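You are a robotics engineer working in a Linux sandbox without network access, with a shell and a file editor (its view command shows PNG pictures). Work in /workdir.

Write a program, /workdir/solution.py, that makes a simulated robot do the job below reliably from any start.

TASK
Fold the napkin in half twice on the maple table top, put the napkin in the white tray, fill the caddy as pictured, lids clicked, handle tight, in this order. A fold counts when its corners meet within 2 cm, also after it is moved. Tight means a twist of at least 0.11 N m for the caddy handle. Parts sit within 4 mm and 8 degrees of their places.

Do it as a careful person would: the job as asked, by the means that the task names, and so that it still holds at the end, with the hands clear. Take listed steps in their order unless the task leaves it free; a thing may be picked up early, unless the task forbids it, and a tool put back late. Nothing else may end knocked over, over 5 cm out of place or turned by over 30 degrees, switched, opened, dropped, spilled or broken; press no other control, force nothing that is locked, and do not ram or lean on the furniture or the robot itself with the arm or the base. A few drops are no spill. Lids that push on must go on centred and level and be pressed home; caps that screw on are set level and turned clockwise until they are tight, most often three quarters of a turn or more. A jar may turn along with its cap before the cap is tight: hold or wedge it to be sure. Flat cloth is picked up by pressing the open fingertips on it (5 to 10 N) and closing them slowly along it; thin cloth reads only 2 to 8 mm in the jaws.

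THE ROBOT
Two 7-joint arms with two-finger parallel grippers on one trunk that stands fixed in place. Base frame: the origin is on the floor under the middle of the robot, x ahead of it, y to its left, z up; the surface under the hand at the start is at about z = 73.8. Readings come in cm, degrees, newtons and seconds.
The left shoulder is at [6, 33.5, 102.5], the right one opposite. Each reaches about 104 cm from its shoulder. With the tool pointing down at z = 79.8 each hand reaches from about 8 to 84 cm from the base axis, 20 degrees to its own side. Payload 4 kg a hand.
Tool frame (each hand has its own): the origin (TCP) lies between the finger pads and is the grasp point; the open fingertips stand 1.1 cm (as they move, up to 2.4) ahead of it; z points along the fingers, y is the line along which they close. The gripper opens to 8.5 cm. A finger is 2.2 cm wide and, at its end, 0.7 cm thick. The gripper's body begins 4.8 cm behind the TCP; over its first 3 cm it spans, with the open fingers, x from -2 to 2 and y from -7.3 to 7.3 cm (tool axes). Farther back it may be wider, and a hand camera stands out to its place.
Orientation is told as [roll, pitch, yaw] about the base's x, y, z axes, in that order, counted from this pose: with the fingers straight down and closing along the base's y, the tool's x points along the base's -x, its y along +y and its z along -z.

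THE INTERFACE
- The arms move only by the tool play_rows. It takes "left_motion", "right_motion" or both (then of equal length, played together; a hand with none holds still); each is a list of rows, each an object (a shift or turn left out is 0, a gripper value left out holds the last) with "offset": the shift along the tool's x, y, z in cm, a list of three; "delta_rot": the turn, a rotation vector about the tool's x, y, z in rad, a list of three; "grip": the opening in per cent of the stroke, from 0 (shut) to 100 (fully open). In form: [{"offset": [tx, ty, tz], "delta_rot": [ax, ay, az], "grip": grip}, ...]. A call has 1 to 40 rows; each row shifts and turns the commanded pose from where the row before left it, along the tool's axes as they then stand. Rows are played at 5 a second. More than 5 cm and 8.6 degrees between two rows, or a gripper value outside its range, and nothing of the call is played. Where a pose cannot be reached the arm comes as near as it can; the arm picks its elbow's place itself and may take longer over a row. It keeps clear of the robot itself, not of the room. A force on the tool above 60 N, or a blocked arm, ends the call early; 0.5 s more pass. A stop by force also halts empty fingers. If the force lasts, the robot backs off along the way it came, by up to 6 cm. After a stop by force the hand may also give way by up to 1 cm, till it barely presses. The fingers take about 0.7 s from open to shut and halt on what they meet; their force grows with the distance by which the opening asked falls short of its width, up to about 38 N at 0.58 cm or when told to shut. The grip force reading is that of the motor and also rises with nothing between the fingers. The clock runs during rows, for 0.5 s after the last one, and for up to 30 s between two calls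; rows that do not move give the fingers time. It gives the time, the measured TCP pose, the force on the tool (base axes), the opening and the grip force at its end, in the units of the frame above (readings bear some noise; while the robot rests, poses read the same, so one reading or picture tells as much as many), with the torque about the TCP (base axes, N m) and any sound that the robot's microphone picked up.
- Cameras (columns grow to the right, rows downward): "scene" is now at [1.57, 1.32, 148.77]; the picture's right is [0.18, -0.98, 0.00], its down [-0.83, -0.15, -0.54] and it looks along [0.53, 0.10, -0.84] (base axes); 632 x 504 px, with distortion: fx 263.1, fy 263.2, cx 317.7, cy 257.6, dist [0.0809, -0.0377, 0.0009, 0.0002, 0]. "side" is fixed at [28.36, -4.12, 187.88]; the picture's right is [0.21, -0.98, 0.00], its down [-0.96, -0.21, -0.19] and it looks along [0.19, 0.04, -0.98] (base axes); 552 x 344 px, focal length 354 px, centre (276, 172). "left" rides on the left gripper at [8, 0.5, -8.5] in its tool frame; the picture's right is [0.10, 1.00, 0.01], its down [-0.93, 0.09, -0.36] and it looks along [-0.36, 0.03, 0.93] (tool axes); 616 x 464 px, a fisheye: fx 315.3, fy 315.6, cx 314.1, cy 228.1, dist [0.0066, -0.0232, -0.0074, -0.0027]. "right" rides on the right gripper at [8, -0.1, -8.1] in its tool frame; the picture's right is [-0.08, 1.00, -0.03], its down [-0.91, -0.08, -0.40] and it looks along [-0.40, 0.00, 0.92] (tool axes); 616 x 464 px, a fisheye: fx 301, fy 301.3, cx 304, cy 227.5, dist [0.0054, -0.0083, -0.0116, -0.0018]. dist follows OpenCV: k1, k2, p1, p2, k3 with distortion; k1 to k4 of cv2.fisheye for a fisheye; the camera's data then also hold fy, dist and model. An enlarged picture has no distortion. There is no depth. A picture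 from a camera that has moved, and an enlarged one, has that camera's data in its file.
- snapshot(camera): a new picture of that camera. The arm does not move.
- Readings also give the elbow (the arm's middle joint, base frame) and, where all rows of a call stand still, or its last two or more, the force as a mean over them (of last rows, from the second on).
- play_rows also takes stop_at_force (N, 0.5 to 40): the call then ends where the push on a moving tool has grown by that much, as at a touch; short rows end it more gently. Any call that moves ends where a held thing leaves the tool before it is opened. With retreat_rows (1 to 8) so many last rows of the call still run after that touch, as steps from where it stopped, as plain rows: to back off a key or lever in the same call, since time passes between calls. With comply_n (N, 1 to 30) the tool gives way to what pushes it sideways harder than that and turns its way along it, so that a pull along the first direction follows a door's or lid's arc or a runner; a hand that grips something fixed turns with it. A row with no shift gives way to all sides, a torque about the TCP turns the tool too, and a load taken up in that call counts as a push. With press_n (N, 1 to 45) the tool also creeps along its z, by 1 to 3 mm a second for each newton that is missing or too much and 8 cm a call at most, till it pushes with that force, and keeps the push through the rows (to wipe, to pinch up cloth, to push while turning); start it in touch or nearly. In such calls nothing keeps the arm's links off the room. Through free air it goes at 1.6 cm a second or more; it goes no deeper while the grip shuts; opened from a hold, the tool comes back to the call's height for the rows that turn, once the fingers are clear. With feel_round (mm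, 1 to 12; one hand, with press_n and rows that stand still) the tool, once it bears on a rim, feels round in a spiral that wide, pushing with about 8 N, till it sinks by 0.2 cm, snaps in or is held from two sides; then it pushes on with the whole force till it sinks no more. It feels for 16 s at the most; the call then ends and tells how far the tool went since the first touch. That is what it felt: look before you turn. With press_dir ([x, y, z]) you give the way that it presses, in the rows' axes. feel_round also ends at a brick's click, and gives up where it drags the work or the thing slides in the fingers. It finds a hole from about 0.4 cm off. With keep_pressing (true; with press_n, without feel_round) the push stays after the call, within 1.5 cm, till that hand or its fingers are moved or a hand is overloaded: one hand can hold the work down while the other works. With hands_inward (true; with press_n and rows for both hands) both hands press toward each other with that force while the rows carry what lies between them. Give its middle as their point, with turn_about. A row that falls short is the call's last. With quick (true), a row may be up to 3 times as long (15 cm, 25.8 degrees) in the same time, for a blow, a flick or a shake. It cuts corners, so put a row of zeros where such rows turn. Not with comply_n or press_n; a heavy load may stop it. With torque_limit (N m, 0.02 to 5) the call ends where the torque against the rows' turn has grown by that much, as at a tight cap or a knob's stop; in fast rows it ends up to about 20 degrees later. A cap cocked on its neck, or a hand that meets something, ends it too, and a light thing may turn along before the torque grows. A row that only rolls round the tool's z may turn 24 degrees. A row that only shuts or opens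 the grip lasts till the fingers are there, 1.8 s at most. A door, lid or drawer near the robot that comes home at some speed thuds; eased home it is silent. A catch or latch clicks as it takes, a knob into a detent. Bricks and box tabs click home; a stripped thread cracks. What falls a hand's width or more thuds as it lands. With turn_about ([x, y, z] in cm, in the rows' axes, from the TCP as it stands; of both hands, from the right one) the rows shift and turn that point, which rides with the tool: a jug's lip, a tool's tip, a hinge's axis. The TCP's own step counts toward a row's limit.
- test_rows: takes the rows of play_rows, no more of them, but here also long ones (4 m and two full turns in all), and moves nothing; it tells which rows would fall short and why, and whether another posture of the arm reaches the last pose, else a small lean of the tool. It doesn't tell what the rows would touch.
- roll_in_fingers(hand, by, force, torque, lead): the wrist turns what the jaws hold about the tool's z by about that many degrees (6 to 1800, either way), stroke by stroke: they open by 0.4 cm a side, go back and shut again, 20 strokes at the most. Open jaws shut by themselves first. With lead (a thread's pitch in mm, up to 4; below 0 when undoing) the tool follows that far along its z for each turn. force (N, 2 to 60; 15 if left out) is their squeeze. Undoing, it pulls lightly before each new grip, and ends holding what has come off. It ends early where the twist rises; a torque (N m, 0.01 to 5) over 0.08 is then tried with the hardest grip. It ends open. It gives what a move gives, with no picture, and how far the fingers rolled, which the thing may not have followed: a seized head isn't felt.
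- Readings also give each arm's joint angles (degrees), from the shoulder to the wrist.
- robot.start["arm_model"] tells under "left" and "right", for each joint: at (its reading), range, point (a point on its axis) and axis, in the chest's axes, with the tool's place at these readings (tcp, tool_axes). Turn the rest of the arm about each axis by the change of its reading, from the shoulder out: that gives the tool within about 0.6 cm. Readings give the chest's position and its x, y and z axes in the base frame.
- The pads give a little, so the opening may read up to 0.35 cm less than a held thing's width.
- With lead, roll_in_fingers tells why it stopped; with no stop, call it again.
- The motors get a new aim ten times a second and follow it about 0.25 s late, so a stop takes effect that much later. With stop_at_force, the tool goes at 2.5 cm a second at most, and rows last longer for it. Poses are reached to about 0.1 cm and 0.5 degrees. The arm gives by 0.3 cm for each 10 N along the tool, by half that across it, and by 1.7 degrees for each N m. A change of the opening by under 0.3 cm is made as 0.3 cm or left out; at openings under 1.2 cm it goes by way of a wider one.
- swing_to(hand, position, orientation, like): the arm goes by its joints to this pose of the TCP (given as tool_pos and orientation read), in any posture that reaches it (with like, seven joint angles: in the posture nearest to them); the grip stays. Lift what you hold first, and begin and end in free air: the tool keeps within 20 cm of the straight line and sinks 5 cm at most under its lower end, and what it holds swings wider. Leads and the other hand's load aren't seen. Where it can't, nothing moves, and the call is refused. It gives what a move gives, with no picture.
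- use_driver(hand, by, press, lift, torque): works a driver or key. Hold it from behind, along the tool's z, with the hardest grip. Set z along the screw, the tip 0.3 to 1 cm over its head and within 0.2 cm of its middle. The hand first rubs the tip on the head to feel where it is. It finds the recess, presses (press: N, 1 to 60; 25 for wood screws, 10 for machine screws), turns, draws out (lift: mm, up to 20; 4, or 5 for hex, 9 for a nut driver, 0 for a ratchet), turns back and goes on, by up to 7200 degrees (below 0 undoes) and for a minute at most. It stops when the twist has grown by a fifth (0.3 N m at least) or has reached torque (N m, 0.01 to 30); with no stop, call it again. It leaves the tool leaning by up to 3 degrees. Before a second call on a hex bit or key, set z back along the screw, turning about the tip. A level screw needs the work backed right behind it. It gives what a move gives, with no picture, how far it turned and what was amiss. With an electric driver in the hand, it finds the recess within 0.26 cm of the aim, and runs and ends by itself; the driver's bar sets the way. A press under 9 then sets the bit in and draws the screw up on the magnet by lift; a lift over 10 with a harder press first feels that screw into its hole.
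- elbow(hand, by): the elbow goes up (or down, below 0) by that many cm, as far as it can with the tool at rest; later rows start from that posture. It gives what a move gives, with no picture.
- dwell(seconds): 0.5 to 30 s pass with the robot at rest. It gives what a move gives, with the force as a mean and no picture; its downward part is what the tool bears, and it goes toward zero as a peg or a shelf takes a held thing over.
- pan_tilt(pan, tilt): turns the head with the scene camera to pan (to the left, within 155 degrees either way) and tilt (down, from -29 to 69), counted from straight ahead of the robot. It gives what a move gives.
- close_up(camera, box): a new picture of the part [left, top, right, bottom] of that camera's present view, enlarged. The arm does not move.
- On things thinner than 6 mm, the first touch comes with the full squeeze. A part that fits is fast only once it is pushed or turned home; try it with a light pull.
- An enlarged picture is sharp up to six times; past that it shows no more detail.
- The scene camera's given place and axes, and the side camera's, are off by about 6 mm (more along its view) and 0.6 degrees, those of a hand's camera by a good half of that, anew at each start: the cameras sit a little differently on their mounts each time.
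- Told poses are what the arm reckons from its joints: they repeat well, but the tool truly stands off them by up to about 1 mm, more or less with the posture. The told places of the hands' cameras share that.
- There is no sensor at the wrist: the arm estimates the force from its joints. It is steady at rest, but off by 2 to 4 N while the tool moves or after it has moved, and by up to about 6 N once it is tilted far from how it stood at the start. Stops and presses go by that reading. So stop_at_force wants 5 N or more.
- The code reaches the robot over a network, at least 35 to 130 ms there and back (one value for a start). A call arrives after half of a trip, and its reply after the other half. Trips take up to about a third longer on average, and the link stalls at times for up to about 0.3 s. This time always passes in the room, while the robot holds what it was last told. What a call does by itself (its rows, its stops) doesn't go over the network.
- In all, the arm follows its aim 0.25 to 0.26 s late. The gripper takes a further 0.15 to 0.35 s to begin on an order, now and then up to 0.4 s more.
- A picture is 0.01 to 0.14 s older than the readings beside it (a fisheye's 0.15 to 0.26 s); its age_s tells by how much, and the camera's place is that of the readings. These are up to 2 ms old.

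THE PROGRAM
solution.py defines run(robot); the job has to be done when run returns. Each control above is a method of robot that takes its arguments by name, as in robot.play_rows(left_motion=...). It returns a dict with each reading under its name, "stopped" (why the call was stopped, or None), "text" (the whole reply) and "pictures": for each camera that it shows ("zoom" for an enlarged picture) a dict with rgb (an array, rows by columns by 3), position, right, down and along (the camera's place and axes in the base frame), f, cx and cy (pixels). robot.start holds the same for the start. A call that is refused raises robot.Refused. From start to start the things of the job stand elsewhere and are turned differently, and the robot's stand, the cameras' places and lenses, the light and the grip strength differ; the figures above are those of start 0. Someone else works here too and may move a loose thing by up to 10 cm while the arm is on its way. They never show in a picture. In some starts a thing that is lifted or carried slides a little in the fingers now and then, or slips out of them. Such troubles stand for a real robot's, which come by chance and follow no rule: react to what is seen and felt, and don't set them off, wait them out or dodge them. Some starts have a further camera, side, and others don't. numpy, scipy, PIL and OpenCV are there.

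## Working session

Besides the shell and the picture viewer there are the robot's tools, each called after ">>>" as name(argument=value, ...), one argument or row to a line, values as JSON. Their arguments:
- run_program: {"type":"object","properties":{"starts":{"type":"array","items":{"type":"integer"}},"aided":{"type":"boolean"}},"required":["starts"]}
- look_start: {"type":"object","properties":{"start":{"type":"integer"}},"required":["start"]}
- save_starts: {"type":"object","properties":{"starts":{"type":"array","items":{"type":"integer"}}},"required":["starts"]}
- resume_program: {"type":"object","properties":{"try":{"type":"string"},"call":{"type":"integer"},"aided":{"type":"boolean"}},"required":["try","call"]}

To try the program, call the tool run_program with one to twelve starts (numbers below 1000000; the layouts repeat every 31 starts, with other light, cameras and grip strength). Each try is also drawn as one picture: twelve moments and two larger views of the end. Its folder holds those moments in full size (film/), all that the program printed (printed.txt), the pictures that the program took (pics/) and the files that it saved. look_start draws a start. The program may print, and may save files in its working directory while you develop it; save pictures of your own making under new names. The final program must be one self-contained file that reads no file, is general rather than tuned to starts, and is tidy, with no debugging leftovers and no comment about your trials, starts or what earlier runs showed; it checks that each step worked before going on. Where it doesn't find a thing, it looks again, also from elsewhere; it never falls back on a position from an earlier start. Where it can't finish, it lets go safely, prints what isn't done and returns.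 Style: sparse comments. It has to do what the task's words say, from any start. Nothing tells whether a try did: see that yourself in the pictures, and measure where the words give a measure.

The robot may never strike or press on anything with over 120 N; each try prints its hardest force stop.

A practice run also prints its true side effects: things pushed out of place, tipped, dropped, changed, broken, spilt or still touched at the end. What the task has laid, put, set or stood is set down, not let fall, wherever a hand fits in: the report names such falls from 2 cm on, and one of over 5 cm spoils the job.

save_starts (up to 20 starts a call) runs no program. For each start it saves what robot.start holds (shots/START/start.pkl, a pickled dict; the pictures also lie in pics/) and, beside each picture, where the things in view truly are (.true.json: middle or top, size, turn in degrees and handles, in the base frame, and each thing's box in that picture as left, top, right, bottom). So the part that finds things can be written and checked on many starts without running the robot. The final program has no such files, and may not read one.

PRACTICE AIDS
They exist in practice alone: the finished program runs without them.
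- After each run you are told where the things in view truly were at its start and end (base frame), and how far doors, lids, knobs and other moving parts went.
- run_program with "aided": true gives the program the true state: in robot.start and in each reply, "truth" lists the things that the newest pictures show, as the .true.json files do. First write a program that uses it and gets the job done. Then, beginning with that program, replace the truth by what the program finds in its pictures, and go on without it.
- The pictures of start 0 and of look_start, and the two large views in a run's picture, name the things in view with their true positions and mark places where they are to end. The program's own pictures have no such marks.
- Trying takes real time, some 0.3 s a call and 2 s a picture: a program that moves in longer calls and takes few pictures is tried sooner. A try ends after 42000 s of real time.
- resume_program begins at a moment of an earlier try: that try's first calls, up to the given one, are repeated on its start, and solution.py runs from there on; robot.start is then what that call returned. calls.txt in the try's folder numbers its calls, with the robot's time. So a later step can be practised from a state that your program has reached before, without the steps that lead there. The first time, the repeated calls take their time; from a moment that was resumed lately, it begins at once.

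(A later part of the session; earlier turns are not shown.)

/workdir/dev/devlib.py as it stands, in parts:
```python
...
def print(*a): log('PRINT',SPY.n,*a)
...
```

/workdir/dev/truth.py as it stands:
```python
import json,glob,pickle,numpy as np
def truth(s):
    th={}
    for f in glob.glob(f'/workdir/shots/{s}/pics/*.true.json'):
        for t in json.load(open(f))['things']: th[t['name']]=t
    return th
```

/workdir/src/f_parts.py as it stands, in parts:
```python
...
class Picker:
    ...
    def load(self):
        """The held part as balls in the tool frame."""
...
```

```bash
cd /workdir && sed -n 380,740p src/i_napkin.py; cat dev/devlib.py dev/t1.py dev/t3.py dev/t4.py dev/mk.sh
```

```text
                for xy in spots:
                    tail = xy - TRAIL * unit(xy - tail)
                    yaws.append(facing + wrap(heading(xy - tail) - facing))
                middles = np.c_[spots - lead * way(yaws).T, np.full(len(spots), site.table.z)]
                room = min(site.room(middles, 0., ['napkin', 'tray']).min(), site.table.local(middles)[:, 0].min() + 5)
                turns = wrap(np.diff([facing, heading(via - start), heading(end - via)]))
                flaws = (3 * abs(wrap(yaws[-1] - way_in)) + np.sum(turns ** 2) / 300 + 3 * max(0, abs(turns[0]) - 95)
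                         + 8 * max(0, 12 - room) + 2 * max(0, norm(via - self.arm.shoulder[:2]) - 72))
                tracks.append((cost + flaws, spots, yaws + np.linspace(0, turned, len(yaws)) - facing))
        cost, spots, spins = min(tracks, key=lambda track: track[0])
        log('track', round(cost), site.table.local(spots[[0, 10, -1]]).round().tolist(), spins[[10, -1]].round())  # DEV
        return [dict(xy=xy, yaw=self.draper.station.yaw + spin, height=5, pitch=-45) for xy, spin in zip(spots, spins)]

    def tow(self):
        arm, draper = self.arm, self.draper
        self.take()
        corners(self.site, 'taken')  # DEV
        yaw, lean = yaw_and_lean(arm.axes)
        draper.take_station([arm], heading(-lean))
        draper.station = draper.station._replace(pitch=-norm(lean))
        draper.held, draper.steady = {arm: tool(yaw - draper.station.yaw)}, []
        try:
            track = self.track()
            draper.carry(dict(xy=draper.station.xy + self.frame[1] - self.frame[0], height=3), speed=1)
            draper.carry(*track[:-3], speed=1.5)
            draper.carry(track[-1] | dict(height=1.8), speed=1)
        finally:
            self.release([arm])


class Folder:
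    """Spreads the napkin, folds it twice and lays it in the tray."""

    def __init__(self, picker):
        self.picker, self.site, self.draper = picker, picker.site, Draper(picker.site)
        self.hidden = self.site.cloth.spots[::40]
        self.misses, self.at_corner = [], dict.fromkeys(self.site.bot.arms, False)
        self.folds, self.place, self.corners_toward = 0, None, 0.

    def lane(self):
        """How far from the table's end the spread napkin best fits between the caddy and the tray."""
        site, table = self.site, self.site.table
        posts = site.posts(['napkin', *site.parts])
        depth, side = table.local(posts).T
        middles = np.arange(table.local(site.caddy.xy)[1], table.local(site.tray.xy)[1], 0.5)
        overlap = np.maximum(0, NAPKIN / 2 + 2.5 + posts[:, 2] - np.abs(side - middles[:, None]))
        weights = np.interp(depth, [8, 11, 18.5, 22, 32, 38], [2, 7, 7, 1, 0.6, 0])
        return middles[np.argmin((overlap * weights).max(1) - 0.001 * middles)]

    def strays(self):
        """The parts that lie in the napkin's way."""
        table, limit = self.site.table, self.lane() - NAPKIN / 2 - 4
        return [name for name, part in self.site.parts.items()
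                if any(depth < 40 and side > limit for depth, side in table.local(part_posts(name[0], part.xy, part.yaw)))]

    def put_aside(self, name):
        table, limit = self.site.table, self.lane() - NAPKIN / 2 - (7 if name[0] == 'shaker' else 5)

        def wanted(spots):
            side = table.local(spots)[:, 1]
            return -20 * np.maximum(0, side - limit) - 0.05 * side

        xy, yaw = self.picker.free_spot(name, wanted)
        self.picker.move(name, xy, [yaw, yaw + 180] if name == HANDLE else None)

    def clear_lane(self):
        """Move the parts aside that can be gripped; true when none is left in the way or hidden."""
        site, picker = self.site, self.picker
        for _ in range(12):
            costs = {name: min(grip.cost for grip in picker.grips(name, site.parts[name])) for name in self.strays()}
            log('strays', {title(n): round(c) for n, c in costs.items()}) if costs else 0  # DEV
            if not costs or min(costs.values()) > 70:
                break
            picker.persist(self.put_aside, min(costs, key=costs.get))
        return not self.strays() and (len(site.parts) == 2 * len(WELLS) + 1 or len(self.hidden) < 8)

    def is_free(self, spots):
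        site = self.site
        return ((site.room(np.c_[spots, np.full(len(spots), site.table.z)], 0., ['napkin']) > 0.8)
                & ~site.in_tray(spots, 0.) & (site.table.local(spots)[:, 0] > 1.8))

    def tips(self):
        """Pinches across the cloth's outermost points, the thinnest being worth the most."""
        cloth, tips = self.site.cloth, []
        spots = cloth.footprint()[::5]
        free = spots[self.is_free(spots)]
        for end in free[np.unique(np.argmax(free @ way(np.arange(0, 360, 15)), axis=0))] if len(free) else []:
            xy = free[np.linalg.norm(free - end, axis=1) < 5.5].mean(0)
            area = 5 * cloth.cell ** 2 * np.sum(np.linalg.norm(spots - end, axis=1) < 6)
            if all(norm(xy - other.pinch.xy) > 1 for other in tips):
                tips.append(Hold(35 - area, Pinch(xy, heading(end - xy) + 90, 5.4, 14, False), heading(xy - end)))
        return tips

    def hem_holds(self):
        border = self.site.cloth.border
        plainness = ndimage.minimum_filter1d(border.plainness, 3, mode='wrap')
        return [Hold(30 * plain - 5, Pinch(xy + 0.85 * way(yaw + 90), yaw, 5.6, 14, False), yaw + 90)
                for xy, yaw, plain in zip(border.xy, border.yaw, plainness) if plain > 0.55]

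    def corner_hold(self, corner, edge):
        """A pinch on one of a corner's hems, far enough from the corner to leave that uncreased."""
        border, toward = self.site.cloth.border, corner.yaw + 90 * edge
        xy = corner.xy + 3.6 * way(toward) + 0.85 * way(corner.yaw + 90 * (1 - edge))
        plainness = border.plainness[np.linalg.norm(border.xy - xy - 0.5 * way(toward), axis=1).argmin()]
        return Hold(20 + 60 * plainness, Pinch(xy, toward, 4.7, 14, True), corner.yaw + 45)

    def holds(self, holder):
        """Where to pinch next: best at a corner next to the one that is held, else at the cloth's trailing end."""
        holds = self.tips() + self.hem_holds()
        for corner, edge in itertools.product(self.site.cloth.corners, (0, 1)):
            hold = self.corner_hold(corner, edge)
            if holder and 18 < norm(holder.tip - at(corner.xy, self.site.table.z)) < 33:
                askew = abs(wrap(heading(holder.tip[:2] - corner.xy) - corner.yaw - 90 * (1 - edge)))
                hold = hold._replace(worth=hold.worth + np.interp(askew, [20, 45], [60, 0]))
            holds.append(hold)
        spots = np.reshape([hold.pinch.xy for hold in holds], (-1, 2))
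        flaws = sum(40 * (np.linalg.norm(spots - miss, axis=1) < 2.5) for miss in self.misses) + 300 * ~self.is_free(spots)
        if holder:
            apart = np.linalg.norm(spots - holder.tip[:2], axis=1)
            too_near = (apart < 17) | ((holder.tip[:2] - spots) @ self.site.table.inward < 4)
            flaws = flaws + 2.5 * self.site.table.local(spots)[:, 0] + np.abs(apart - 27) + 400 * too_near
        return sorted((hold._replace(worth=hold.worth - flaw) for hold, flaw in zip(holds, flaws)), key=lambda hold: -hold.worth)

    def plan(self, left, right):
        return self.draper.plan(dict(zip(self.site.bot.arms, (left, right))), self.site.table.spot(8, self.lane()))

    def take_corner(self):
        """Pinch the napkin with a free hand; false if it offers no hold."""
        site, draper, goal = self.site, self.draper, self.site.table.spot(8, self.lane())
        holder, self.misses = next(iter(draper.held), None), []
        for force in (14, 17, 17, 17):
            options = []
            for hold, arm in itertools.product(self.holds(holder), [holder.other] if holder else site.bot.arms):
                if all(-hold.worth < option[0] for option in options):
                    facing = site.table.yaw + np.clip(wrap(hold.inward + 90 * arm.side - site.table.yaw), -90, 90)
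                    plan = draper.plan({arm: hold.pinch._replace(force=force)}, goal, site.table.yaw - facing)
                    options.append((plan.cost - hold.worth, arm, plan, facing))
            cost, arm, plan, facing = min(options, key=lambda option: option[0], default=[np.inf] * 4)
            if cost > 250:
                break
            log('take', round(cost), plan.pinches[arm][2:])  # DEV
            if holder and not self.misses:
                draper.carry(dict(xy=draper.station.xy + 2.5 * unit(plan.pinches[arm].xy - draper.station.xy)))
            try:
                draper.pinch(plan, facing)
                self.at_corner[arm] = plan.pinches[arm].anchored
                return True
            except Missed:
                self.misses.append(plan.pinches[arm].xy)
                self.glance() if holder else self.look()
        return False

    def take_hem(self):
        """Pinch two neighbouring corners at once, where they lie free."""
        if self.site.cloth.near_corners():
            first, second = self.site.cloth.near_corners()
            pinches = [self.corner_hold(first, 1).pinch, self.corner_hold(second, 0).pinch]
            plan = min(self.plan(*pinches), self.plan(*pinches[::-1]), key=lambda plan: plan.cost)
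            if plan.cost < 120 and self.is_free(np.array([pinch.xy for pinch in pinches])).all():
                with contextlib.suppress(Missed):
                    self.draper.pinch(plan)
        return bool(self.draper.held)

    def draw_in(self, side, depth, height):
        """Pull the napkin along the lane onto the table. An open one stays at the very edge, where it has the most room."""
        table, goal = self.site.table, -1.2 if len(self.draper.held) == 2 else 3.5
        for _ in range(7):
            self.glance()
            tail = table.local(self.site.cloth.spots)[:, 0].min()
            if self.site.cloth.area < 0.65 * NAPKIN ** 2 or tail > -2.2 and not self.midlines():
                goal = 3.5
            if tail > goal - 1:
                break
            depth += goal - tail
            depth, height = min(depth, 31), height + max(0, depth - 31) / 0.7
            self.draper.carry(dict(xy=table.spot(depth, side), height=height), speed=1.5)

    def trail(self, first, last):
        """Let the napkin hang from one hand and draw its lower end over the table's edge along the lane."""
        table, lane = self.site.table, self.lane()
        self.draper.hang(lane + first, 42, -4)
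        self.draper.carry(dict(height=33), dict(xy=table.spot(12, lane + (first + last) / 2), height=28),
                          dict(xy=table.spot(30, lane + last), height=22, pitch=-10))
        self.draw_in(lane + last, 30, 22)

    def drape(self):
        """Let the napkin hang taut between both hands and lay it out along the lane, unless it is bunched up."""
        draper, lane = self.draper, self.lane()
        draper.hang(lane - 14 + max(20, draper.station.span) / 2, 33, 8)
        draper.stretch(31)
        if draper.station.span < 21:
            draper.let_go([min(draper.held, key=self.at_corner.get)])
        else:
            draper.carry(dict(xy=self.site.table.spot(-5, lane)))
            draper.drag_in(lane, 25, 3)
            self.draw_in(lane, 25, 3)

    def shift_aside(self):
        """Lay the napkin out lengthwise, off the parts that it hides or crowds."""
        site, table, lane = self.site, self.site.table, self.lane()
        avoid = np.vstack([self.hidden] + [site.parts[name].xy for name in self.strays()] * 100)

        def covers(sides):
            start, end = table.spot(4, lane + sides[0]), table.spot(33, lane + sides[1])
            return np.sum(np.abs((avoid - start) @ perp(unit(end - start))) < 9)

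        if self.take_corner():
            self.trail(*min(itertools.product((0, -9, 9), (11, 0, -10)), key=covers))
            self.draper.lay_down()

    def open_up(self):
        """Pass the napkin from hand to hand, each taking its trailing corner, until it hangs open."""
        draper = self.draper
        if not self.take_hem():
            self.take_corner()
        for turns_left in range(5, -1, -1):
            if len(draper.held) == 2:
                with contextlib.suppress(Slipped):
                    self.drape()
            if len(draper.held) == 1:
                self.trail(*next(iter(draper.held)).side * np.array([-4, 7]))
            if not draper.held or not turns_left or len(draper.held) == 2 and self.site.cloth.near_corners():
                break
            if len(draper.held) == 2:
                draper.let_go(list(draper.held)[:1])
            if not self.take_corner():
                break
        if draper.held:
            draper.lay_down()

    def midlines(self):
        """Pairs of points near the ends of the napkin's midline, each with a cost; none unless it lies flat."""
        cloth = self.site.cloth
        corners = cloth.near_corners() if cloth.area > 0.74 * NAPKIN ** 2 else ()
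        if not corners:
            return []
        ends = [[(inset, *cloth.locate(corner, np.array([inset, NAPKIN / 2])[::order])) for inset in (2.7, 4.45, 6.2)]
                for corner, order in zip(corners, (1, -1))]
        return [(5 * (abs(inset_a - 4.2) + abs(inset_b - 4.2)) - 40 * (clear_a + clear_b), a, b)
                for (inset_a, a, clear_a), (inset_b, b, clear_b) in itertools.product(*ends)
                if min(clear_a, clear_b) > 0.35 and abs(norm(a - b) + inset_a + inset_b - NAPKIN) < 2]

    def first_crease(self):
        options = []
        for cost, *ends in self.midlines():
            pinches = [Pinch(xy - 0.13 * self.site.table.inward, heading(ends[0] - ends[1]) + 90, 4.6, 14, False) for xy in ends]
            options += [(cost + plan.cost, plan) for plan in (self.plan(*pinches), self.plan(*pinches[::-1]))]
        log('creases', sorted(round(o[0]) for o in options)[:2]) if options else 0  # DEV
        return min((option for option in options if option[0] < 160), key=lambda option: option[0], default=(0, None))[1]

    def place_for(self, kind, arms):
        """Where along the table's edge one of these hands best takes overhanging corners."""
        table, lane = self.site.table, self.lane()
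        places = [kind(self.draper, arm, table.spot(-OVERHANG, lane + arm.side * side), table.yaw + arm.side * SKEW)
                  for arm in arms for side in range(4, 29, 2)]
        costs = [place.cost() + 0.3 * abs(table.local(place.corner)[1] - lane) for place in places]
        log('places', lane, np.round(costs))  # DEV
        return places[np.argmin(costs)]

    def packet(self):
        """The folded napkin, if its corners meet. Plies that do not meet make it larger than it should be."""
        packet = self.site.cloth.packet(self.site.table.yaw)
        excess = packet.length - NAPKIN / max(1, self.folds)
        if self.folds and -1.2 < excess < 1.6 and 15 < packet.depth < 17.6 and packet.area > 0.92 * packet.length * packet.depth:
            return packet
        return None

    def fold_once(self, hold):
        """Lift the cloth by its midline, so that the halves fall together, and draw it back onto the table."""
        draper, table = self.draper, self.site.table
        self.place = place = self.place_for(Turner, self.site.bot.arms)
        depth, side = table.local(place.corner + (NAPKIN / 2, 14.4) @ place.frame)
        skew = place.arm.side * SKEW
        draper.pinch(hold)
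        draper.hang(side - 0.14 * skew, 16.5)
        draper.stretch(draper.station.span + 2.5)
        hanging(self.site)  # DEV
        draper.drag_in(side - 0.14 * skew, depth, 1.5, skew)
        draper.lay_down()
        self.folds = 1

    def fold_again(self, strip):
        arm, inward = self.place.arm, self.place.frame[1]
        corner, target = strip.hem[::arm.side]
        amiss = -OVERHANG - self.site.table.local(corner)[0]
        if -0.35 < amiss < 0.45:
            Turner(self.draper, arm, corner, strip.yaw).turn_over(target)
            self.folds, self.corners_toward = 2, strip.yaw - 135 * arm.side
        else:
            middle = strip.hem.mean(0) + 7.5 * way(strip.yaw)
            self.draper.slide(middle, strip.yaw + 90, [(middle + (amiss + 0.15 * np.sign(amiss)) * inward, 0)])

    def into_tray(self, square):
        """Slide the napkin's corners over the table's edge, turned so that they lie on the left, and tow it from there."""
        site, table, arm = self.site, self.site.table, self.site.bot.left
        middle = square.hem.mean(0) + 8 * way(square.yaw)
        toward = self.corners_toward + wrap(square.yaw + 45 - self.corners_toward, 90)
        spin = wrap(table.yaw + SKEW + 135 - toward)
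        if site.in_tray(middle, -4.):
            self.draper.slide(middle, square.yaw, [(site.tray.xy, wrap(site.tray.yaw - square.yaw, 90))])
        elif site.in_tray(middle, 4.):
            self.folds = 0
        elif abs(spin) > 12 or abs(table.local(square.hem[0])[0] + OVERHANG + 0.1) > 0.5:
            place = self.place_for(Tower, [arm])
            halfway = [(table.spot(10, self.lane()), spin / 2)] * int(abs(spin) > 45)
            self.draper.slide(middle, square.yaw, [*halfway, (place.corner + (8, 8.4) @ place.frame, spin)])
            self.corners_toward = toward + spin
        else:
            Tower(self.draper, arm, square.hem[0], square.yaw).tow()

    def look(self):
        self.site.survey()
        self.hidden = self.hidden[self.site.cloth.read(self.site.cloth.mask, self.hidden) > 0.5]
        snapshot(self.site); p = self.site.cloth.packet(self.site.table.yaw)  # DEV
        log('packet', self.site.table.local(p.hem).round(1).tolist(), np.round(p[2:], 2)) if self.folds else 0  # DEV

    def glance(self):
        self.site.look_at_cloth(self.site.table.spot(17, self.lane()))
        snapshot(self.site)  # DEV

    def start_over(self):
        self.folds, is_clear = 0, self.clear_lane()
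        hold = self.first_crease()
        if hold:
            self.fold_once(hold)
        elif is_clear:
            self.open_up()
        else:
            self.shift_aside()

    def put_back(self):
        """After a mishap: lay down what is still held."""
        draper = self.draper
        if len(draper.held) == 2:
            draper.let_go([min(draper.held, key=lambda arm: arm.tip[2])])
        with contextlib.suppress(Slipped):
            if draper.held and (draper.station.height > 8 or self.site.table.local(draper.station.xy)[0] < 12):
                self.trail(0, 0)
            if draper.held:
                draper.lay_down()

    def is_done(self):
        return bool(self.folds == 2 and self.packet()) and self.site.in_tray(self.site.cloth.spots, 0.).mean() > 0.97

    def fold_away(self):
        """Take the napkin on step by step, each time from how it is seen to lie."""
        for _ in range(30):
            packet = self.packet()
            try:
                if packet:
                    (self.fold_again if self.folds == 1 else self.into_tray)(packet)
                else:
                    self.start_over()
            except Trouble as trouble:
                print(f'{trouble}; looking again')
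                self.put_back()
            self.look()
            if self.is_done():
                return
            if SPY.over(): break  # DEV
        raise Trouble('the napkin does not lie folded in the tray')


# ---- dev helpers ----
import time, pickle, os, re
_LOG = open('log.txt', 'w', buffering=1)
np.set_printoptions(precision=2, suppress=True, linewidth=200)
def log(*a): _LOG.write(' '.join(map(str,a))+'\n')
def print(*a): log('PRINT',SPY.n,*a)
class Spy:
    def __init__(s, robot):
        s._r = robot; s.Refused = robot.Refused; s.n = 0; s.t0 = time.time(); s.truth = {}
        s.resumed = None
        s.start = robot.start
        if 'arm_model' not in robot.start or robot.start.get('time_s', 1) > 0:
            k = int(re.search(r'start(\d+)', os.getcwd()).group(1))
            s.start = pickle.load(open(f'/workdir/dev/starts/{k}.pkl', 'rb')); s.resumed = robot.start
        else:
            k = int(re.search(r'start(\d+)', os.getcwd()).group(1))
            pickle.dump(dict(robot.start), open(f'/workdir/dev/starts/{k}.pkl', 'wb'))
        s.k = k; s.begin = s.now = robot.start.get('time_s', 0)
        for t in (s.start.get('truth') or []) + (robot.start.get('truth') or []): s.truth[t['name']] = t
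    def over(s): return s.now > s.begin + P.get('cap', 600)
    def __getattr__(s, name):
        def f(**kw):
            t = time.time(); s.n += 1
            try: o = getattr(s._r, name)(**kw)
            except s.Refused as e:
                log(f'  #{s.n} {name} REFUSED {e}'); raise
            if s.resumed is not None and not s.begin: s.begin = o.get('time_s', 0)
            s.now = o.get('time_s', s.now)
            for th in o.get('truth') or []: s.truth[th['name']] = th
            hs = [h for h in ('left', 'right') if h + '_motion' in kw or kw.get('hand') == h]
            ex = ' '.join(f"{h[0].upper()} {o[h+'_tool_pos']} {o[h+'_orientation']} F{o[h+'_force']} g{o[h+'_finger_gap']} j{[round(x) for x in o[h+'_joint angles']]}" for h in hs if h + '_tool_pos' in o)
            opt = {k: v for k, v in kw.items() if 'motion' not in k and k not in ('hand', 'position', 'orientation', 'like')}
            log(f"  #{s.n} {name} {opt or ''} r{time.time()-t:.1f} t{o.get('time_s','')} {ex} {(o.get('stopped') or '')[:150]}")
            return o
        return f
def dev_bot(robot):
    global SPY
    SPY = Spy(robot); bot = Bot(SPY)
    if SPY.resumed is not None:
        bot.state.update(SPY.resumed)
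        if 'left_tool_pos' not in SPY.resumed: bot.wait(0.5)
        bot.look('scene')
    return bot
def nap(tag=''):
    n = SPY.truth.get('napkin')
    if n: log('NAP', tag, n['own_corners'], 'open', n['lies_open'], 'top', n['top_z'], {k: v for k, v in n.items() if k not in ('own_corners', 'lies_open', 'top_z', 'box', 'name', 'corners')})
    return n and np.array(n['own_corners'])

FS=[]
_fi=Folder.__init__
def _finit(s,p): _fi(s,p); FS[:]=[s]
Folder.__init__=_finit
def checkpoint(site,tag):
    """state for resume_program"""
    b=site.bot; plain=lambda s:s and tuple(s)
    d=dict(errors=b.errors,whites=b.whites,wood=b.wood,table=dict(site.table.__dict__),caddy=plain(site.caddy),tray=plain(site.tray),parts={n:tuple(p) for n,p in site.parts.items()},
           fitted=site.fitted,ahead=site.ahead,arm=site.arm.name,heap=site.heap,n=SPY.n,F=[(f.folds,f.place and (f.place.arm.name,f.place.corner,f.place.yaw+90*f.place.arm.side),f.corners_toward) for f in FS])
    pickle.dump(d,open(f'state_{tag}.pkl','wb'))
def restore(site,path):
    d=pickle.load(open(path,'rb')); b=site.bot
    b.errors,b.whites,b.wood=d['errors'],d['whites'],d['wood']; site.table=Table.__new__(Table); site.table.__dict__.update(d['table'])
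    site.caddy,site.tray=Sighting(*d['caddy']),Sighting(*d['tray']); site.parts={n:Sighting(*p) for n,p in d['parts'].items()}
    site.fitted,site.ahead,site.arm,site.heap=d['fitted'],d['ahead'],getattr(b,d['arm']),d['heap']; SPY.n+=d['n']
def check(site):
    T=SPY.truth
    nm=lambda n:'caddy handle' if n[1]=='wooden' else n[1]+(' sprinkle shaker' if n[0]=='shaker' else ' shaker lid')
    if T: log('CHECK z %.2f'%(site.table.z-T['maple table top']['top'][2]),len(site.parts),np.array([norm(p.xy-T[nm(n)]['centre'][:2]) for n,p in site.parts.items() if nm(n) in T]))
def guarded(f):
    def run(robot):
        try: f(dev_bot(robot))
        except Exception:
            import traceback; log(traceback.format_exc())
    return run
SHOTS=[0]
def snapshot(site):
    """table-aligned top view with mask outline and corners"""
    tb,c=site.table,site.cloth; k=0.14
    S,Tt=np.meshgrid(np.arange(42,-4,-k),np.arange(80,20,-k),indexing='ij')
    xy=tb.corner+S[...,None]*tb.inward+Tt[...,None]*tb.leftward
    im=c.view.sample(np.dstack([xy,np.full(S.shape,tb.z+.2)])).copy()
    m=c.read(c.mask,xy)>0.5; im[m&~ndimage.binary_erosion(m)]=(0,255,0)
    px=lambda p:tuple(int(v) for v in ((np.array([42,80])-tb.local(p))/k)[::-1])
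    for q in c.corners: cv2.circle(im,px(q.xy),7,(255,0,0),1)
    n=SPY.truth.get('napkin')
    if n:
        cs=np.array(n['own_corners'])
        for i,p in enumerate(cs): cv2.putText(im,str(i),px(p),0,0.45,(255,255,0),1)
        D=np.linalg.norm(cs[:,None]-cs,axis=2)
        log('NAP',SHOTS[0],'call',SPY.n,n['lies_open'],*((' '.join('%.1f,%.1f,%.1f'%(*tb.local(p),p[2]-tb.z) for p in cs),'near',np.sort(D,1)[:,1].round(1),'spread %.1f'%D.max()) if np.sort(D,1)[:,1].max()<6 else ()))
    cv2.imwrite(f'pics/9{SHOTS[0]:02d}.png',im[:,:,::-1]); checkpoint(site,SHOTS[0]); SHOTS[0]+=1
def resumed(bot,run,tag):
    site=Site(bot); restore(site,f'/workdir/runs/{run}/state_{tag}.pkl'); site.survey(); SHOTS[0]=10*(tag//10+1)
    F=Folder(Picker(site))
    for f in pickle.load(open(f'/workdir/runs/{run}/state_{tag}.pkl','rb')).get('F',[]):
        F.folds,F.corners_toward=f[0],f[2]; F.place=f[1] and Turner(F.draper,getattr(bot,f[1][0]),*f[1][1:])
    return site,F
def hanging(site,tag='HANG',arms=None):
    if not SPY.truth: return
    b=site.bot; tb=site.table; m=np.mean([a.tip for a in arms or b.arms],0); keep(b.zoom('scene',m-7*UP,16))
    log(tag,' '.join('%.1f,%.1f,%.1f'%(*(tb.local(p)-tb.local(m)),p[2]-m[2]) for p in np.array(SPY.truth['napkin']['own_corners'])))

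import json
P={}
def params(**d):
    q=json.load(open('/workdir/dev/queue.json')); P.update(d)
    if q: P.update(q[0]); log('PARAMS',q[0]); json.dump(q[1:],open('/workdir/dev/queue.json','w'))
KEPT=[0]
def keep(view,flip=False):
    cv2.imwrite(f'pics/k{KEPT[0]:02d}.png',view.rgb[::-1,::-1,::-1] if flip else view.rgb[:,:,::-1]); KEPT[0]+=1
def lag(site):
    if not P.get('lag'): return
    b=site.bot; b.wait(0.5); c=np.array(SPY.truth['napkin']['own_corners']); log(' lag',np.linalg.norm(c-b.right.tip,axis=1).round(1),b.left.gap,b.right.gap)
def lag2(site,tag=''):
    b=site.bot; b.wait(0.5); c=site.table.local(np.array(SPY.truth['napkin']['own_corners']))
    log(' ',tag,'len %.1f lag %.1f %.1f across %.1f %.1f s %.1f %.1f mid %.1f'%(c[0,1]-c[1,1],c[3,1]-c[0,1],c[1,1]-c[2,1],c[3,0]-c[0,0],c[2,0]-c[1,0],c[0,0],c[1,0],c[:,1].mean()-site.table.local(b.right.tip)[1]),b.left.gap,b.right.gap)
def ridge(site):
    if SPY.truth: keep(site.bot.zoom('scene',(site.bot.left.tip+site.bot.right.tip)/2,14))
def corners(site,tag=''):
    if not SPY.truth: return
    site.bot.look('scene'); tb=site.table
    log(' ',tag,' '.join('%.1f,%.1f,%.1f'%(*tb.local(p),p[2]-tb.z) for p in np.array(SPY.truth['napkin']['own_corners'])),'g',site.bot.left.gap,site.bot.right.gap,'call',SPY.n)
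def verdict(site):
    if not SPY.truth: return
    site.park(); site.bot.look('scene'); T=SPY.truth; c=T['sprinkle caddy']; z=T['maple table top']['top'][2]; c0=[t for t in SPY.start['truth'] if t['name']=='sprinkle caddy'][0]
    f=lambda n,xy:'%.2f/%.1f'%(norm(np.array(T[n]['centre'][:2])-xy),T[n]['centre'][2]-z) if n in T else '?'
    yaw=site.caddy.yaw+wrap(c['yaw']-site.caddy.yaw,90); w=lambda k:np.array(c['centre'][:2])+spun(WELLS[k],yaw)
    log('END caddy %.1f %d'%(norm(np.subtract(c['centre'],c0['centre'])),wrap(c['yaw']-c0['yaw'])),'H',f('caddy handle',c['centre'][:2]),'S',*[f(k+' sprinkle shaker',w(k)) for k in WELLS],'L',*[f(k+' shaker lid',w(k)) for k in WELLS])
@guarded
def run(bot):
    site=Site(bot)
    site.explore(); site.feel_table(); site.calibrate(); check(site); checkpoint(site,'cal')
    try: Assembly(Picker(site)).build()
    finally: verdict(site)
@guarded
def run(bot):
    P['cap']=500
    site=Site(bot)
    site.explore(); site.feel_table(); site.calibrate(); check(site); snapshot(site)
    F=Folder(Picker(site)); log('lane',F.lane())
    F.fold_away()
@guarded
def run(bot):
    params(run='061_start25',tag=6,arms='LR',cap=300)
    site,F=resumed(bot,P['run'],P['tag']); tb=site.table; L,R=bot.arms; D=F.draper
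    old=F.place_for; F.place_for=lambda k,a: old(k,a if k is Tower else [x for x in bot.arms if x.name[0].upper() in P['arms']])
    try: F.fold_away()
    finally: keep(bot.zoom('scene',at(site.tray.xy,tb.z),14))
#!/bin/bash
# mk.sh exp.py : library + dev helpers + experiment -> solution.py
cd /workdir; cat src/*.py dev/devlib.py "$@" > solution.py; python3 -m py_compile solution.py
```

```bash
cd /workdir && cat dev/l.sh; grep -n "PRINT\|twists" runs/081_start115/log.txt | head -20; grep -E "^  #(1[3-6][0-9]) " runs/081_start115/log.txt | cut -c1-210 | head -45
```

```text
#!/bin/bash
# l.sh run from to : log lines without pictures
cd /workdir; d=${1:-$(ls runs | tail -1)}; [ "$d" = . ] && d=$(ls runs | tail -1)
awk -v a=${2:-0} -v b=${3:-99999} '/^  #/{n=substr($1,2)+0} n>=a&&n<=b' runs/$d/log.txt | grep -v -E "snapshot|close_up" | sed -E 's/play_rows //; s/ r[0-9.]+ / /; s/, /,/g; s/^ +//' | cut -c1-${4:-230}
172:PRINT 167 the handle is off the stud; trying again
221:PRINT 215 the wooden handle is not where it was seen; trying again
272:PRINT 265 the wooden handle is not where it was seen; trying again
321:PRINT 313 the wooden handle is not where it was seen; trying again
381:PRINT 372 the wooden handle is not where it was seen; trying again
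430:PRINT 420 the wooden handle is not where it was seen; trying again
479:PRINT 468 the wooden handle is not where it was seen; giving up
  #130 play_rows  r1.3 t180.7 L [74.38, 34.02, 84.16] [-0.4, -1.2, 20.5] F[0.4, -0.3, 0.1] g2.68 j[19, 80, 98, 43, -89, 101, -175] 
  #131 play_rows  r1.1 t181.5 L [74.39, 34.02, 84.16] [-0.3, -1.1, 20.5] F[-1.6, 0.4, 1.3] g2.68 j[19, 80, 98, 43, -89, 101, -176] 
  #132 play_rows  r1.0 t182.4 L [74.4, 33.98, 84.16] [-0.3, -1.2, 20.5] F[0.2, 1.0, 1.7] g2.68 j[19, 80, 98, 43, -89, 101, -176] 
  #133 play_rows  r1.1 t183.6 L [74.41, 33.8, 84.04] [-0.3, -1.2, 20.5] F[0.0, -0.2, 0.6] g4.45 j[19, 80, 98, 43, -89, 101, -176] 
  #134 play_rows  r0.6 t184.4 L [74.33, 33.77, 84.08] [-0.3, -1.2, 20.5] F[0.2, -0.1, 0.5] g4.45 j[19, 80, 98, 44, -89, 101, -175] 
  #135 snapshot {'camera': 'left'} r0.8 t  
  #136 play_rows  r0.7 t185.5 L [74.39, 33.71, 84.16] [-0.3, -1.2, 20.5] F[-0.1, 0.0, 0.0] g4.45 j[19, 80, 98, 43, -89, 101, -176] 
  #137 play_rows  r1.6 t186.9 L [74.38, 33.71, 84.19] [-0.3, -1.2, 20.6] F[-0.1, 1.6, 0.3] g2.68 j[19, 80, 98, 43, -89, 101, -176] 
  #138 play_rows  r1.1 t187.8 L [74.38, 33.74, 84.18] [-0.4, -1.2, 20.6] F[-0.6, 1.4, 2.1] g2.68 j[19, 80, 98, 43, -89, 101, -176] 
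  #139 play_rows  r1.2 t188.6 L [74.38, 33.72, 84.18] [-0.3, -1.3, 20.6] F[-0.2, 2.4, 2.6] g2.68 j[19, 80, 98, 43, -89, 101, -176] 
  #140 play_rows  r1.4 t189.8 L [74.36, 33.58, 84.07] [-0.3, -1.2, 20.6] F[-0.5, 0.0, 0.5] g4.45 j[19, 80, 98, 43, -89, 101, -176] 
  #141 play_rows  r0.7 t190.7 L [74.29, 33.48, 84.09] [-0.3, -1.3, 20.6] F[0.1, 0.4, -0.2] g4.45 j[20, 80, 98, 44, -90, 101, -176] 
  #142 snapshot {'camera': 'left'} r1.0 t  
  #143 play_rows  r0.7 t191.8 L [74.36, 33.41, 84.12] [-0.3, -1.2, 20.6] F[0.1, 0.5, -0.1] g4.45 j[19, 80, 96, 43, -87, 100, -176] 
  #144 play_rows  r1.5 t193.4 L [74.32, 33.54, 84.06] [-0.3, -1.5, 20.7] F[-1.2, 1.1, 0.0] g2.65 j[20, 80, 96, 44, -87, 100, -175] 
  #145 play_rows  r1.2 t194.2 L [74.33, 33.53, 84.06] [-0.2, -1.5, 20.7] F[-1.1, 1.1, 0.0] g2.65 j[20, 80, 96, 44, -87, 100, -176] 
  #146 play_rows  r1.2 t195.1 L [74.33, 33.42, 84.07] [-0.3, -1.6, 20.7] F[0.6, 2.6, 1.4] g2.65 j[20, 79, 93, 44, -84, 98, -176] 
  #147 play_rows  r1.7 t196.5 L [74.29, 33.34, 84.0] [-0.3, -1.6, 20.7] F[-0.9, 1.4, -0.6] g4.45 j[20, 79, 93, 45, -84, 98, -175] 
  #148 play_rows  r0.8 t197.3 L [74.25, 33.2, 84.03] [-0.3, -1.6, 20.7] F[-0.5, 1.5, -0.3] g4.45 j[20, 79, 93, 45, -84, 98, -175] 
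  #149 snapshot {'camera': 'left'} r0.8 t  
  #150 play_rows  r0.8 t198.4 L [74.29, 33.31, 84.0] [-0.2, -1.6, 20.8] F[-0.4, 0.6, 0.4] g4.39 j[20, 80, 96, 44, -87, 100, -176] 
  #151 play_rows  r2.2 t200.3 L [74.28, 33.34, 84.0] [-0.3, -1.6, 20.8] F[-0.8, 1.4, 0.1] g2.65 j[20, 80, 95, 44, -87, 100, -176] 
  #152 play_rows  r1.2 t201.2 L [74.28, 33.36, 83.97] [-0.4, -1.6, 20.8] F[-0.8, 0.9, 1.4] g2.65 j[20, 80, 95, 45, -87, 100, -175] 
  #153 play_rows  r1.5 t202.0 L [74.28, 33.36, 83.97] [-0.4, -1.6, 20.8] F[-0.5, 1.2, 2.0] g2.65 j[20, 80, 95, 45, -87, 100, -175] 
  #154 play_rows  r1.6 t203.4 L [74.27, 33.29, 83.93] [-0.4, -1.6, 20.8] F[-0.4, 0.0, -0.5] g4.39 j[20, 80, 95, 45, -87, 100, -175] 
  #155 play_rows  r0.8 t204.3 L [74.26, 33.13, 83.92] [-0.4, -1.6, 20.8] F[-0.2, 0.7, 0.4] g4.39 j[20, 79, 93, 45, -84, 98, -175] 
  #156 snapshot {'camera': 'left'} r0.8 t  
  #157 play_rows  r0.7 t205.4 L [74.29, 33.24, 83.95] [-0.3, -1.7, 20.8] F[-0.1, 0.5, 0.2] g4.39 j[20, 80, 95, 45, -87, 99, -175] 
  #158 play_rows  r2.1 t207.3 L [74.28, 33.28, 83.95] [-0.3, -1.7, 20.8] F[-0.3, 2.6, 0.8] g2.65 j[20, 80, 95, 45, -87, 99, -176] 
  #159 play_rows  r1.1 t208.2 L [74.28, 33.27, 83.93] [-0.5, -1.7, 20.8] F[-0.5, 2.3, 2.3] g2.65 j[20, 80, 95, 45, -87, 99, -175] 
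  #160 play_rows  r1.1 t209.0 L [74.28, 33.28, 83.93] [-0.5, -1.7, 20.8] F[-0.2, 2.0, 2.6] g2.65 j[20, 80, 95, 45, -87, 99, -175] 
  #161 play_rows  r1.4 t210.2 L [74.25, 33.16, 83.84] [-0.5, -1.6, 20.8] F[0.3, 1.1, 0.1] g4.39 j[20, 80, 95, 45, -87, 99, -175] 
  #162 play_rows  r0.8 t211.1 L [74.18, 33.09, 83.9] [-0.5, -1.7, 20.8] F[0.8, 1.7, -0.3] g4.39 j[20, 79, 93, 45, -84, 98, -175] 
  #163 snapshot {'camera': 'left'} r0.8 t  
  #164 play_rows  r0.6 t212.2 L [74.2, 33.12, 83.81] [-0.5, -1.6, 20.8] F[0.9, 1.5, 0.3] g4.39 j[20, 79, 95, 45, -86, 99, -175] 
  #165 play_rows  r1.8 t213.8 L [74.21, 33.11, 83.89] [-0.5, -1.6, 20.8] F[-0.3, 0.4, 0.1] g0.0 j[20, 79, 94, 45, -86, 99, -175] 
  #166 play_rows  r1.1 t215.3 L [74.23, 33.13, 83.9] [-0.5, -1.7, 20.8] F[0.8, 1.1, 0.0] g4.55 j[20, 79, 94, 45, -86, 99, -175] 
  #167 play_rows  r0.5 t216.1 L [74.18, 33.05, 84.85] [-0.5, -1.6, 20.3] F[1.1, 0.0, 1.9] g4.55 j[20, 78, 94, 44, -86, 100, -175] 
  #168 play_rows  r3.1 t221.6 L [-2.38, 66.7, 107.05] [0.1, 0.1, -76.0] F[0.7, -0.5, 0.9] g4.55 j[25, -7, 127, 98, 5, 78, -3] 
  #169 snapshot {'camera': 'scene'} r0.6 t  
```

```bash
cd /workdir && dev/l.sh 081_start115 58 100 175 | awk '{ $2=""; print }' | head -42; grep -c . runs/081_start115/calls.txt; python3 - <<'E'
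import pickle
s=pickle.load(open('/workdir/dev/starts/115.pkl','rb'))
m=s['arm_model']['left']; print(m['range']); print(m['axis'][6], m['tool_axes']); m=s['arm_model']['right']; print(m['range']); print(m['axis'][6], m['tool_axes'])
E
```

```text
#59  L [74.9,35.02,84.7] [0.2,0.0,-24.6] F[0.7,-1.8,1.6] g4.39 j[10,68,48,36,-44,86,-139]
#60  L [74.87,35.0,84.73] [-0.2,0.3,-24.5] F[-0.1,-1.2,0.7] g2.72 j[10,68,48,36,-44,87,-140]
#61  L [74.89,35.0,84.71] [-0.2,0.2,-24.6] F[0.0,-0.9,0.5] g2.72 j[10,68,48,36,-44,87,-140]
#62  L [74.9,35.06,84.63] [-0.1,0.2,-44.6] F[-0.8,-0.4,0.5] g2.72 j[7,66,33,36,-30,84,-123]
#63  L [74.89,35.04,84.63] [-0.1,0.2,-44.6] F[-0.6,-0.6,-0.3] g4.48 j[7,66,34,36,-30,84,-123]
#64  L [74.81,35.04,84.58] [0.1,0.2,17.9] F[0.7,-1.4,0.6] g4.48 j[15,79,94,37,-87,102,-176]
#66  L [74.98,34.9,84.81] [-0.1,-0.6,18.0] F[0.4,-0.6,-0.7] g4.48 j[16,78,93,38,-85,100,-175]
#67  L [74.99,34.98,84.8] [-0.1,-0.5,17.9] F[0.4,0.2,-0.8] g2.72 j[16,78,93,38,-85,100,-175]
#68  L [74.99,34.98,84.8] [-0.1,-0.5,17.9] F[0.3,-0.1,1.0] g2.72 j[16,78,93,38,-85,100,-175]
#69  L [74.99,34.98,84.8] [-0.1,-0.5,17.9] F[0.7,-0.4,1.5] g2.72 j[16,78,93,38,-85,100,-175]
#70  L [74.97,34.98,84.7] [-0.1,-0.5,18.0] F[0.8,-1.4,0.3] g4.45 j[16,78,93,38,-85,100,-175]
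#71  L [74.98,34.98,84.72] [-0.1,-0.6,18.0] F[0.9,-1.6,0.4] g4.45 j[16,78,93,38,-85,100,-175]
#73  L [74.93,34.9,84.71] [-0.1,-0.6,18.0] F[0.9,-0.8,0.3] g4.45 j[16,78,93,38,-85,100,-175]
#74  L [74.92,34.89,84.7] [-0.3,-0.2,17.9] F[0.3,-1.4,0.5] g2.72 j[16,78,93,38,-85,101,-175]
#75  L [74.92,34.89,84.7] [-0.3,-0.2,17.9] F[0.3,-1.4,2.3] g2.72 j[16,78,93,38,-85,101,-175]
#76  L [74.92,34.88,84.7] [-0.3,-0.3,18.3] F[0.6,-1.1,3.1] g2.72 j[16,79,94,38,-86,101,-176]
#77  L [74.89,34.88,84.57] [-0.3,-0.3,18.3] F[0.1,-0.8,0.8] g4.45 j[16,79,94,38,-86,101,-175]
#78  L [74.81,34.81,84.59] [-0.3,-0.3,18.8] F[0.1,-1.0,0.8] g4.45 j[16,79,94,38,-86,101,-176]
#80  L [74.78,34.8,84.58] [-0.3,-0.3,18.4] F[-0.3,-0.9,0.8] g4.45 j[16,78,91,38,-84,100,-175]
#81  L [74.8,34.84,84.61] [-0.2,-0.3,18.3] F[-0.3,0.1,0.6] g2.72 j[16,78,92,38,-84,100,-175]
#82  L [74.81,34.83,84.61] [-0.2,-0.3,18.4] F[-2.4,0.5,2.4] g2.72 j[16,78,91,38,-84,100,-175]
#83  L [74.81,34.82,84.61] [-0.2,-0.4,18.8] F[-0.8,-0.4,2.4] g2.72 j[16,79,94,38,-86,101,-176]
#84  L [74.82,34.82,84.5] [-0.2,-0.4,18.8] F[-1.0,-1.4,0.4] g4.45 j[16,79,94,39,-86,101,-176]
#85  L [74.75,34.72,84.53] [-0.2,-0.4,18.8] F[-0.7,-1.0,0.1] g4.45 j[16,79,94,39,-86,101,-175]
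#87  L [74.75,34.73,84.52] [-0.2,-0.4,18.8] F[-0.7,-1.1,0.2] g4.45 j[16,79,94,39,-86,101,-175]
#88  L [74.78,34.8,84.5] [-0.3,-0.4,18.8] F[-1.3,-0.6,0.5] g2.68 j[16,79,94,39,-86,101,-175]
#89  L [74.78,34.8,84.5] [-0.3,-0.4,18.8] F[-1.5,-0.7,2.2] g2.68 j[16,79,94,39,-86,101,-175]
#90  L [74.73,34.81,84.5] [-0.2,-0.7,19.2] F[0.9,0.7,2.9] g2.68 j[17,79,94,40,-86,100,-175]
#91  L [74.7,34.72,84.4] [-0.3,-0.7,19.2] F[-1.4,-1.3,0.4] g4.45 j[17,79,94,40,-86,100,-175]
#92  L [74.65,34.65,84.43] [-0.3,-0.7,19.2] F[-0.7,-1.1,0.5] g4.45 j[17,79,94,40,-86,100,-175]
#94  L [74.65,34.65,84.43] [-0.3,-0.7,19.2] F[-1.1,-1.1,0.3] g4.45 j[17,79,94,40,-86,100,-175]
#95  L [74.68,34.74,84.43] [-0.3,-0.6,19.2] F[-2.3,-0.9,0.9] g2.68 j[17,79,94,40,-86,100,-175]
#96  L [74.67,34.74,84.43] [-0.3,-0.7,19.2] F[-1.5,-1.0,2.5] g2.68 j[17,79,94,40,-86,100,-175]
#97  L [74.62,34.75,84.4] [-0.3,-0.8,19.8] F[0.6,-0.3,2.8] g2.68 j[17,80,98,41,-90,102,-175]
#98  L [74.61,34.66,84.34] [-0.2,-0.7,19.7] F[-1.0,-1.0,0.2] g4.45 j[17,80,98,41,-90,102,-176]
#99  L [74.55,34.59,84.37] [-0.2,-0.8,19.8] F[-1.0,-1.3,0.1] g4.45 j[17,80,98,41,-90,102,-175]
470
[[-175.0, 175.0], [-126.0, 126.0], [-175.0, 175.0], [2.0, 145.0], [-175.0, 175.0], [-117.0, 117.0], [-175.0, 175.0]]
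[0.0008, -0.0002, -1.0] [[-1.0, -0.0018, -0.0008], [-0.0018, 1.0, -0.0002], [0.0008, -0.0002, -1.0]]
[[-175.0, 175.0], [-126.0, 126.0], [-175.0, 175.0], [2.0, 145.0], [-175.0, 175.0], [-117.0, 117.0], [-175.0, 175.0]]
[-0.0001, 0.0004, 1.0] [[-1.0, 0.0003, -0.0001], [0.0003, 1.0, -0.0004], [0.0001, -0.0004, -1.0]]
```

```bash
cd /workdir; dev/l.sh 081_start103 143 160 200 | head -24; ls runs/081_start103/ runs/081_start103/pics | tr '\n' ' ' | tail -c 700; for s in 98 103 108 122; do grep -E "PRINT|slid|twists|press " runs/081_start$s/log.txt | grep -v "#" | cut -c1-150 | head -12; echo; done
```

```text
#143  t257.2 R [69.16,-35.92,84.65] [-0.1,0.2,164.1] F[0.5,-1.0,-1.4] g4.64 j[13,57,39,59,-34,73,6] 
#144  t258.4 R [69.09,-35.98,90.38] [-0.1,0.2,164.1] F[-0.1,-1.5,-0.9] g4.64 j[12,54,40,55,-32,80,4] 
#145  t260.2 R [75.0,-51.51,85.74] [-0.1,4.9,170.1] F[1.1,0.0,-0.9] g5.24 j[-6,65,37,36,-35,80,17] 
#147  t261.1 R [74.98,-51.43,83.36] [-0.1,5.0,170.1] F[-0.7,0.9,-0.3] g5.24 j[-5,66,36,38,-35,77,18] 
#148 {'stop_at_force': 8} t263.9 R [74.91,-51.57,78.82] [-0.1,4.9,170.0] F[0.7,1.2,-0.7] g5.24 j[-5,69,35,41,-35,72,19] 
#149  t266.2 R [74.94,-51.55,78.85] [0.3,5.0,170.1] F[0.8,1.2,2.4] g3.55 j[-5,69,36,41,-35,72,18] 
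#151  t268.3 R [71.97,-40.56,90.88] [0.2,4.7,-163.4] F[-0.8,-1.1,-0.1] g2.16 j[5,54,34,51,-30,78,38] stopped in row 8 (right hand): the held thing left the tool; the commanded pose is now the measured
PRINT 151 stopped in row 8 (right hand): the held thing left the tool; the commanded pose is now the measured one; trying again
#152  t270.1 R [70.95,-49.29,80.81] [0.1,4.9,170.3] F[-1.2,-0.5,0.5] g0.0 j[0,61,36,58,-35,66,23] 
#153  t271.1 R [70.99,-49.37,80.36] [0.6,4.9,169.9] F[0.4,0.2,0.1] g0.0 j[0,62,37,58,-35,65,22] 
PRINT 153 the yellow shaker slipped out of the fingers; trying again
#154  t275.1 R [24.87,-62.5,106.85] [-0.2,0.1,123.0] F[-0.3,0.6,-0.3] g0.0 j[0,9,68,98,-9,79,12] 
ht.png 237_right.json 237_right.png 240_right.json 240_right.png 242_scene.json 242_scene.png 243_zoom.json 243_zoom.png 244_zoom.json 244_zoom.png 245_zoom.json 245_zoom.png 246_zoom.json 246_zoom.png 247_zoom.json 247_zoom.png 248_zoom.json 248_zoom.png 249_zoom.json 249_zoom.png 250_zoom.json 250_zoom.png 251_scene.json 251_scene.png 252_zoom.json 252_zoom.png 253_zoom.json 253_zoom.png 254_zoom.json 254_zoom.png 255_zoom.json 255_zoom.png 256_zoom.json 256_zoom.png 257_zoom.json 257_zoom.png 258_zoom.json 258_zoom.png 259_zoom.json 259_zoom.png 261_right.json 261_right.png 263_right.json 263_right.png 265_right.json 265_right.png 267_right.json 267_right.png 270_scene.json 270_scene.png twists [0.0, np.float64(-0.1), np.float64(0.08), np.float64(-0.08), np.float64(-0.19), np.float64(0.01), np.float64(-0.19), np.float64(-0.1), np.float

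twists [0.0, np.float64(0.22), np.float64(0.37)] [np.float64(0.39), np.float64(0.41), np.float64(0.32), np.float64(0.2), np.float64(0.24), np.float64(
PRINT 151 stopped in row 8 (right hand): the held thing left the tool; the commanded pose is now the measured one; trying again
PRINT 153 the yellow shaker slipped out of the fingers; trying again
PRINT 180 the yellow shaker is not to be found; trying again
PRINT 207 the yellow shaker is not to be found; trying again
PRINT 234 the yellow shaker is not to be found; giving up

slid ('knob', 'wooden') (array([ 0.05, -0.09]), 0.6)
twists [0.0, np.float64(0.14), np.float64(-0.01), np.float64(0.1), np.float64(-0.05), np.float64(0.06), np.float64(-0.01), np.float64(0.13), np.float6
slid ('lid', 'purple') (array([-0.14,  0.05]), 0.68)
PRINT 216 the purple lid slid in the fingers; trying again

twists [0.0, np.float64(0.22), np.float64(0.25)] [np.float64(0.35), np.float64(0.26), np.float64(0.16), np.float64(-0.02), np.float64(0.14), np.float6
twists [0.0, np.float64(0.22), np.float64(0.25), np.float64(0.21)] [np.float64(0.2), np.float64(0.03), np.float64(0.12), np.float64(0.23), np.float64(
twists [0.0, np.float64(0.22), np.float64(0.25), np.float64(0.21), np.float64(0.15), np.float64(0.41)] [np.float64(0.45), np.float64(0.22), np.float64
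twists [0.0, np.float64(0.22), np.float64(0.25), np.float64(0.21), np.float64(0.15), np.float64(0.41), np.float64(0.13), np.float64(0.21), np.float64(
slid ('lid', 'purple') (array([-0.13,  0.18]), 0.84)
PRINT 254 the purple lid slid in the fingers; trying again
slid ('lid', 'purple') (array([-0.06,  0.07]), 0.78)
slid ('lid', 'pink') (array([-0.08,  0.1 ]), 0.77)
PRINT 284 the pink lid slid in the fingers; trying again
```

```bash
cd /workdir && ls runs/081_start103/ runs/081_start103/film | tr '\n' ' '; cat dev/pv.py dev/off.py; python3 dev/pv.py 3 520 081_start103:150,081_start103:174,081_start103:176 2>&1 | tail -2
```

```text
runs/081_start103/: calls.txt film film.png log.txt pics printed.txt solution.py state_cal.pkl  runs/081_start103/film: 00_0s.png 01_27s.png 02_54s.png 03_80s.png 04_106s.png 05_135s.png 06_163s.png 07_209s.png 08_260s.png 09_297s.png 10_328s.png 11_354s.png # pv.py cols width run:idx,idx run:idx ... -> pics/m.png  (idx = file-name prefix)
import sys,glob,cv2,numpy as np
cols,w=int(sys.argv[1]),int(sys.argv[2]); ims=[]
for a in sys.argv[3:]:
    d,ix=a.split(':')
    for i in ix.split(','):
        for f in sorted(glob.glob(f'/workdir/runs/{d}/pics/{i}*.png' if i!='9' else f'/workdir/runs/{d}/pics/9??.png')):
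            im=cv2.imread(f); im=cv2.resize(im,(w,int(w*im.shape[0]/im.shape[1])),interpolation=cv2.INTER_AREA)
            cv2.putText(im,f.split('/')[-3][9:]+' '+f.split('/')[-1][:-4],(3,12),0,0.45,(0,255,0)); ims.append(im)
h=max(i.shape[0] for i in ims); ims=[np.pad(i,((0,h-i.shape[0]),(0,0),(0,0))) for i in ims]
while len(ims)%cols: ims.append(ims[0]*0)
cv2.imwrite('/workdir/pics/m.png',np.vstack([np.hstack(ims[i:i+cols]) for i in range(0,len(ims),cols)]))
# offline helpers
import sys,json,glob,os,pickle,cv2,numpy as np
sys.path.insert(0,'/workdir/dev')
from truth import truth
np.set_printoptions(precision=2,suppress=True,linewidth=200)
for f in sorted(glob.glob('/workdir/src/*.py')): exec(open(f).read())
def load(p):
    p=p[:-4] if p.endswith('.png') else p
    d=json.load(open(p+'.json')); d['rgb']=cv2.imread(p+'.png')[:,:,::-1]; return View(d)
def save(im,name='m'): cv2.imwrite(f'/workdir/pics/{name}.png',np.ascontiguousarray(im[:,:,::-1]) if im.ndim==3 else im)
def tile(ims,cols):
    ims=list(ims)
    while len(ims)%cols: ims.append(ims[0]*0)
    return np.vstack([np.hstack(ims[i:i+cols]) for i in range(0,len(ims),cols)])
def show(view,xy,half,z,outlines=(),n=300):
    P=Plan(xy,half,2*half/(n-1)); im=view.sample(P.points(z)).copy()
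    for o in outlines:
        for p in o.points:
            c=np.round(P.to_cells([p.real,p.imag])).astype(int)
            if 0<=c[0]<P.n and 0<=c[1]<P.n: im[c[1],c[0]]=(0,255,0)
    return np.ascontiguousarray(im.transpose(1,0,2)[::-1,::-1])
ok=lambda view,xy,z: np.ones(xy.shape[:-1],bool)
    ^^^^
ValueError: too many values to unpack (expected 2)
```

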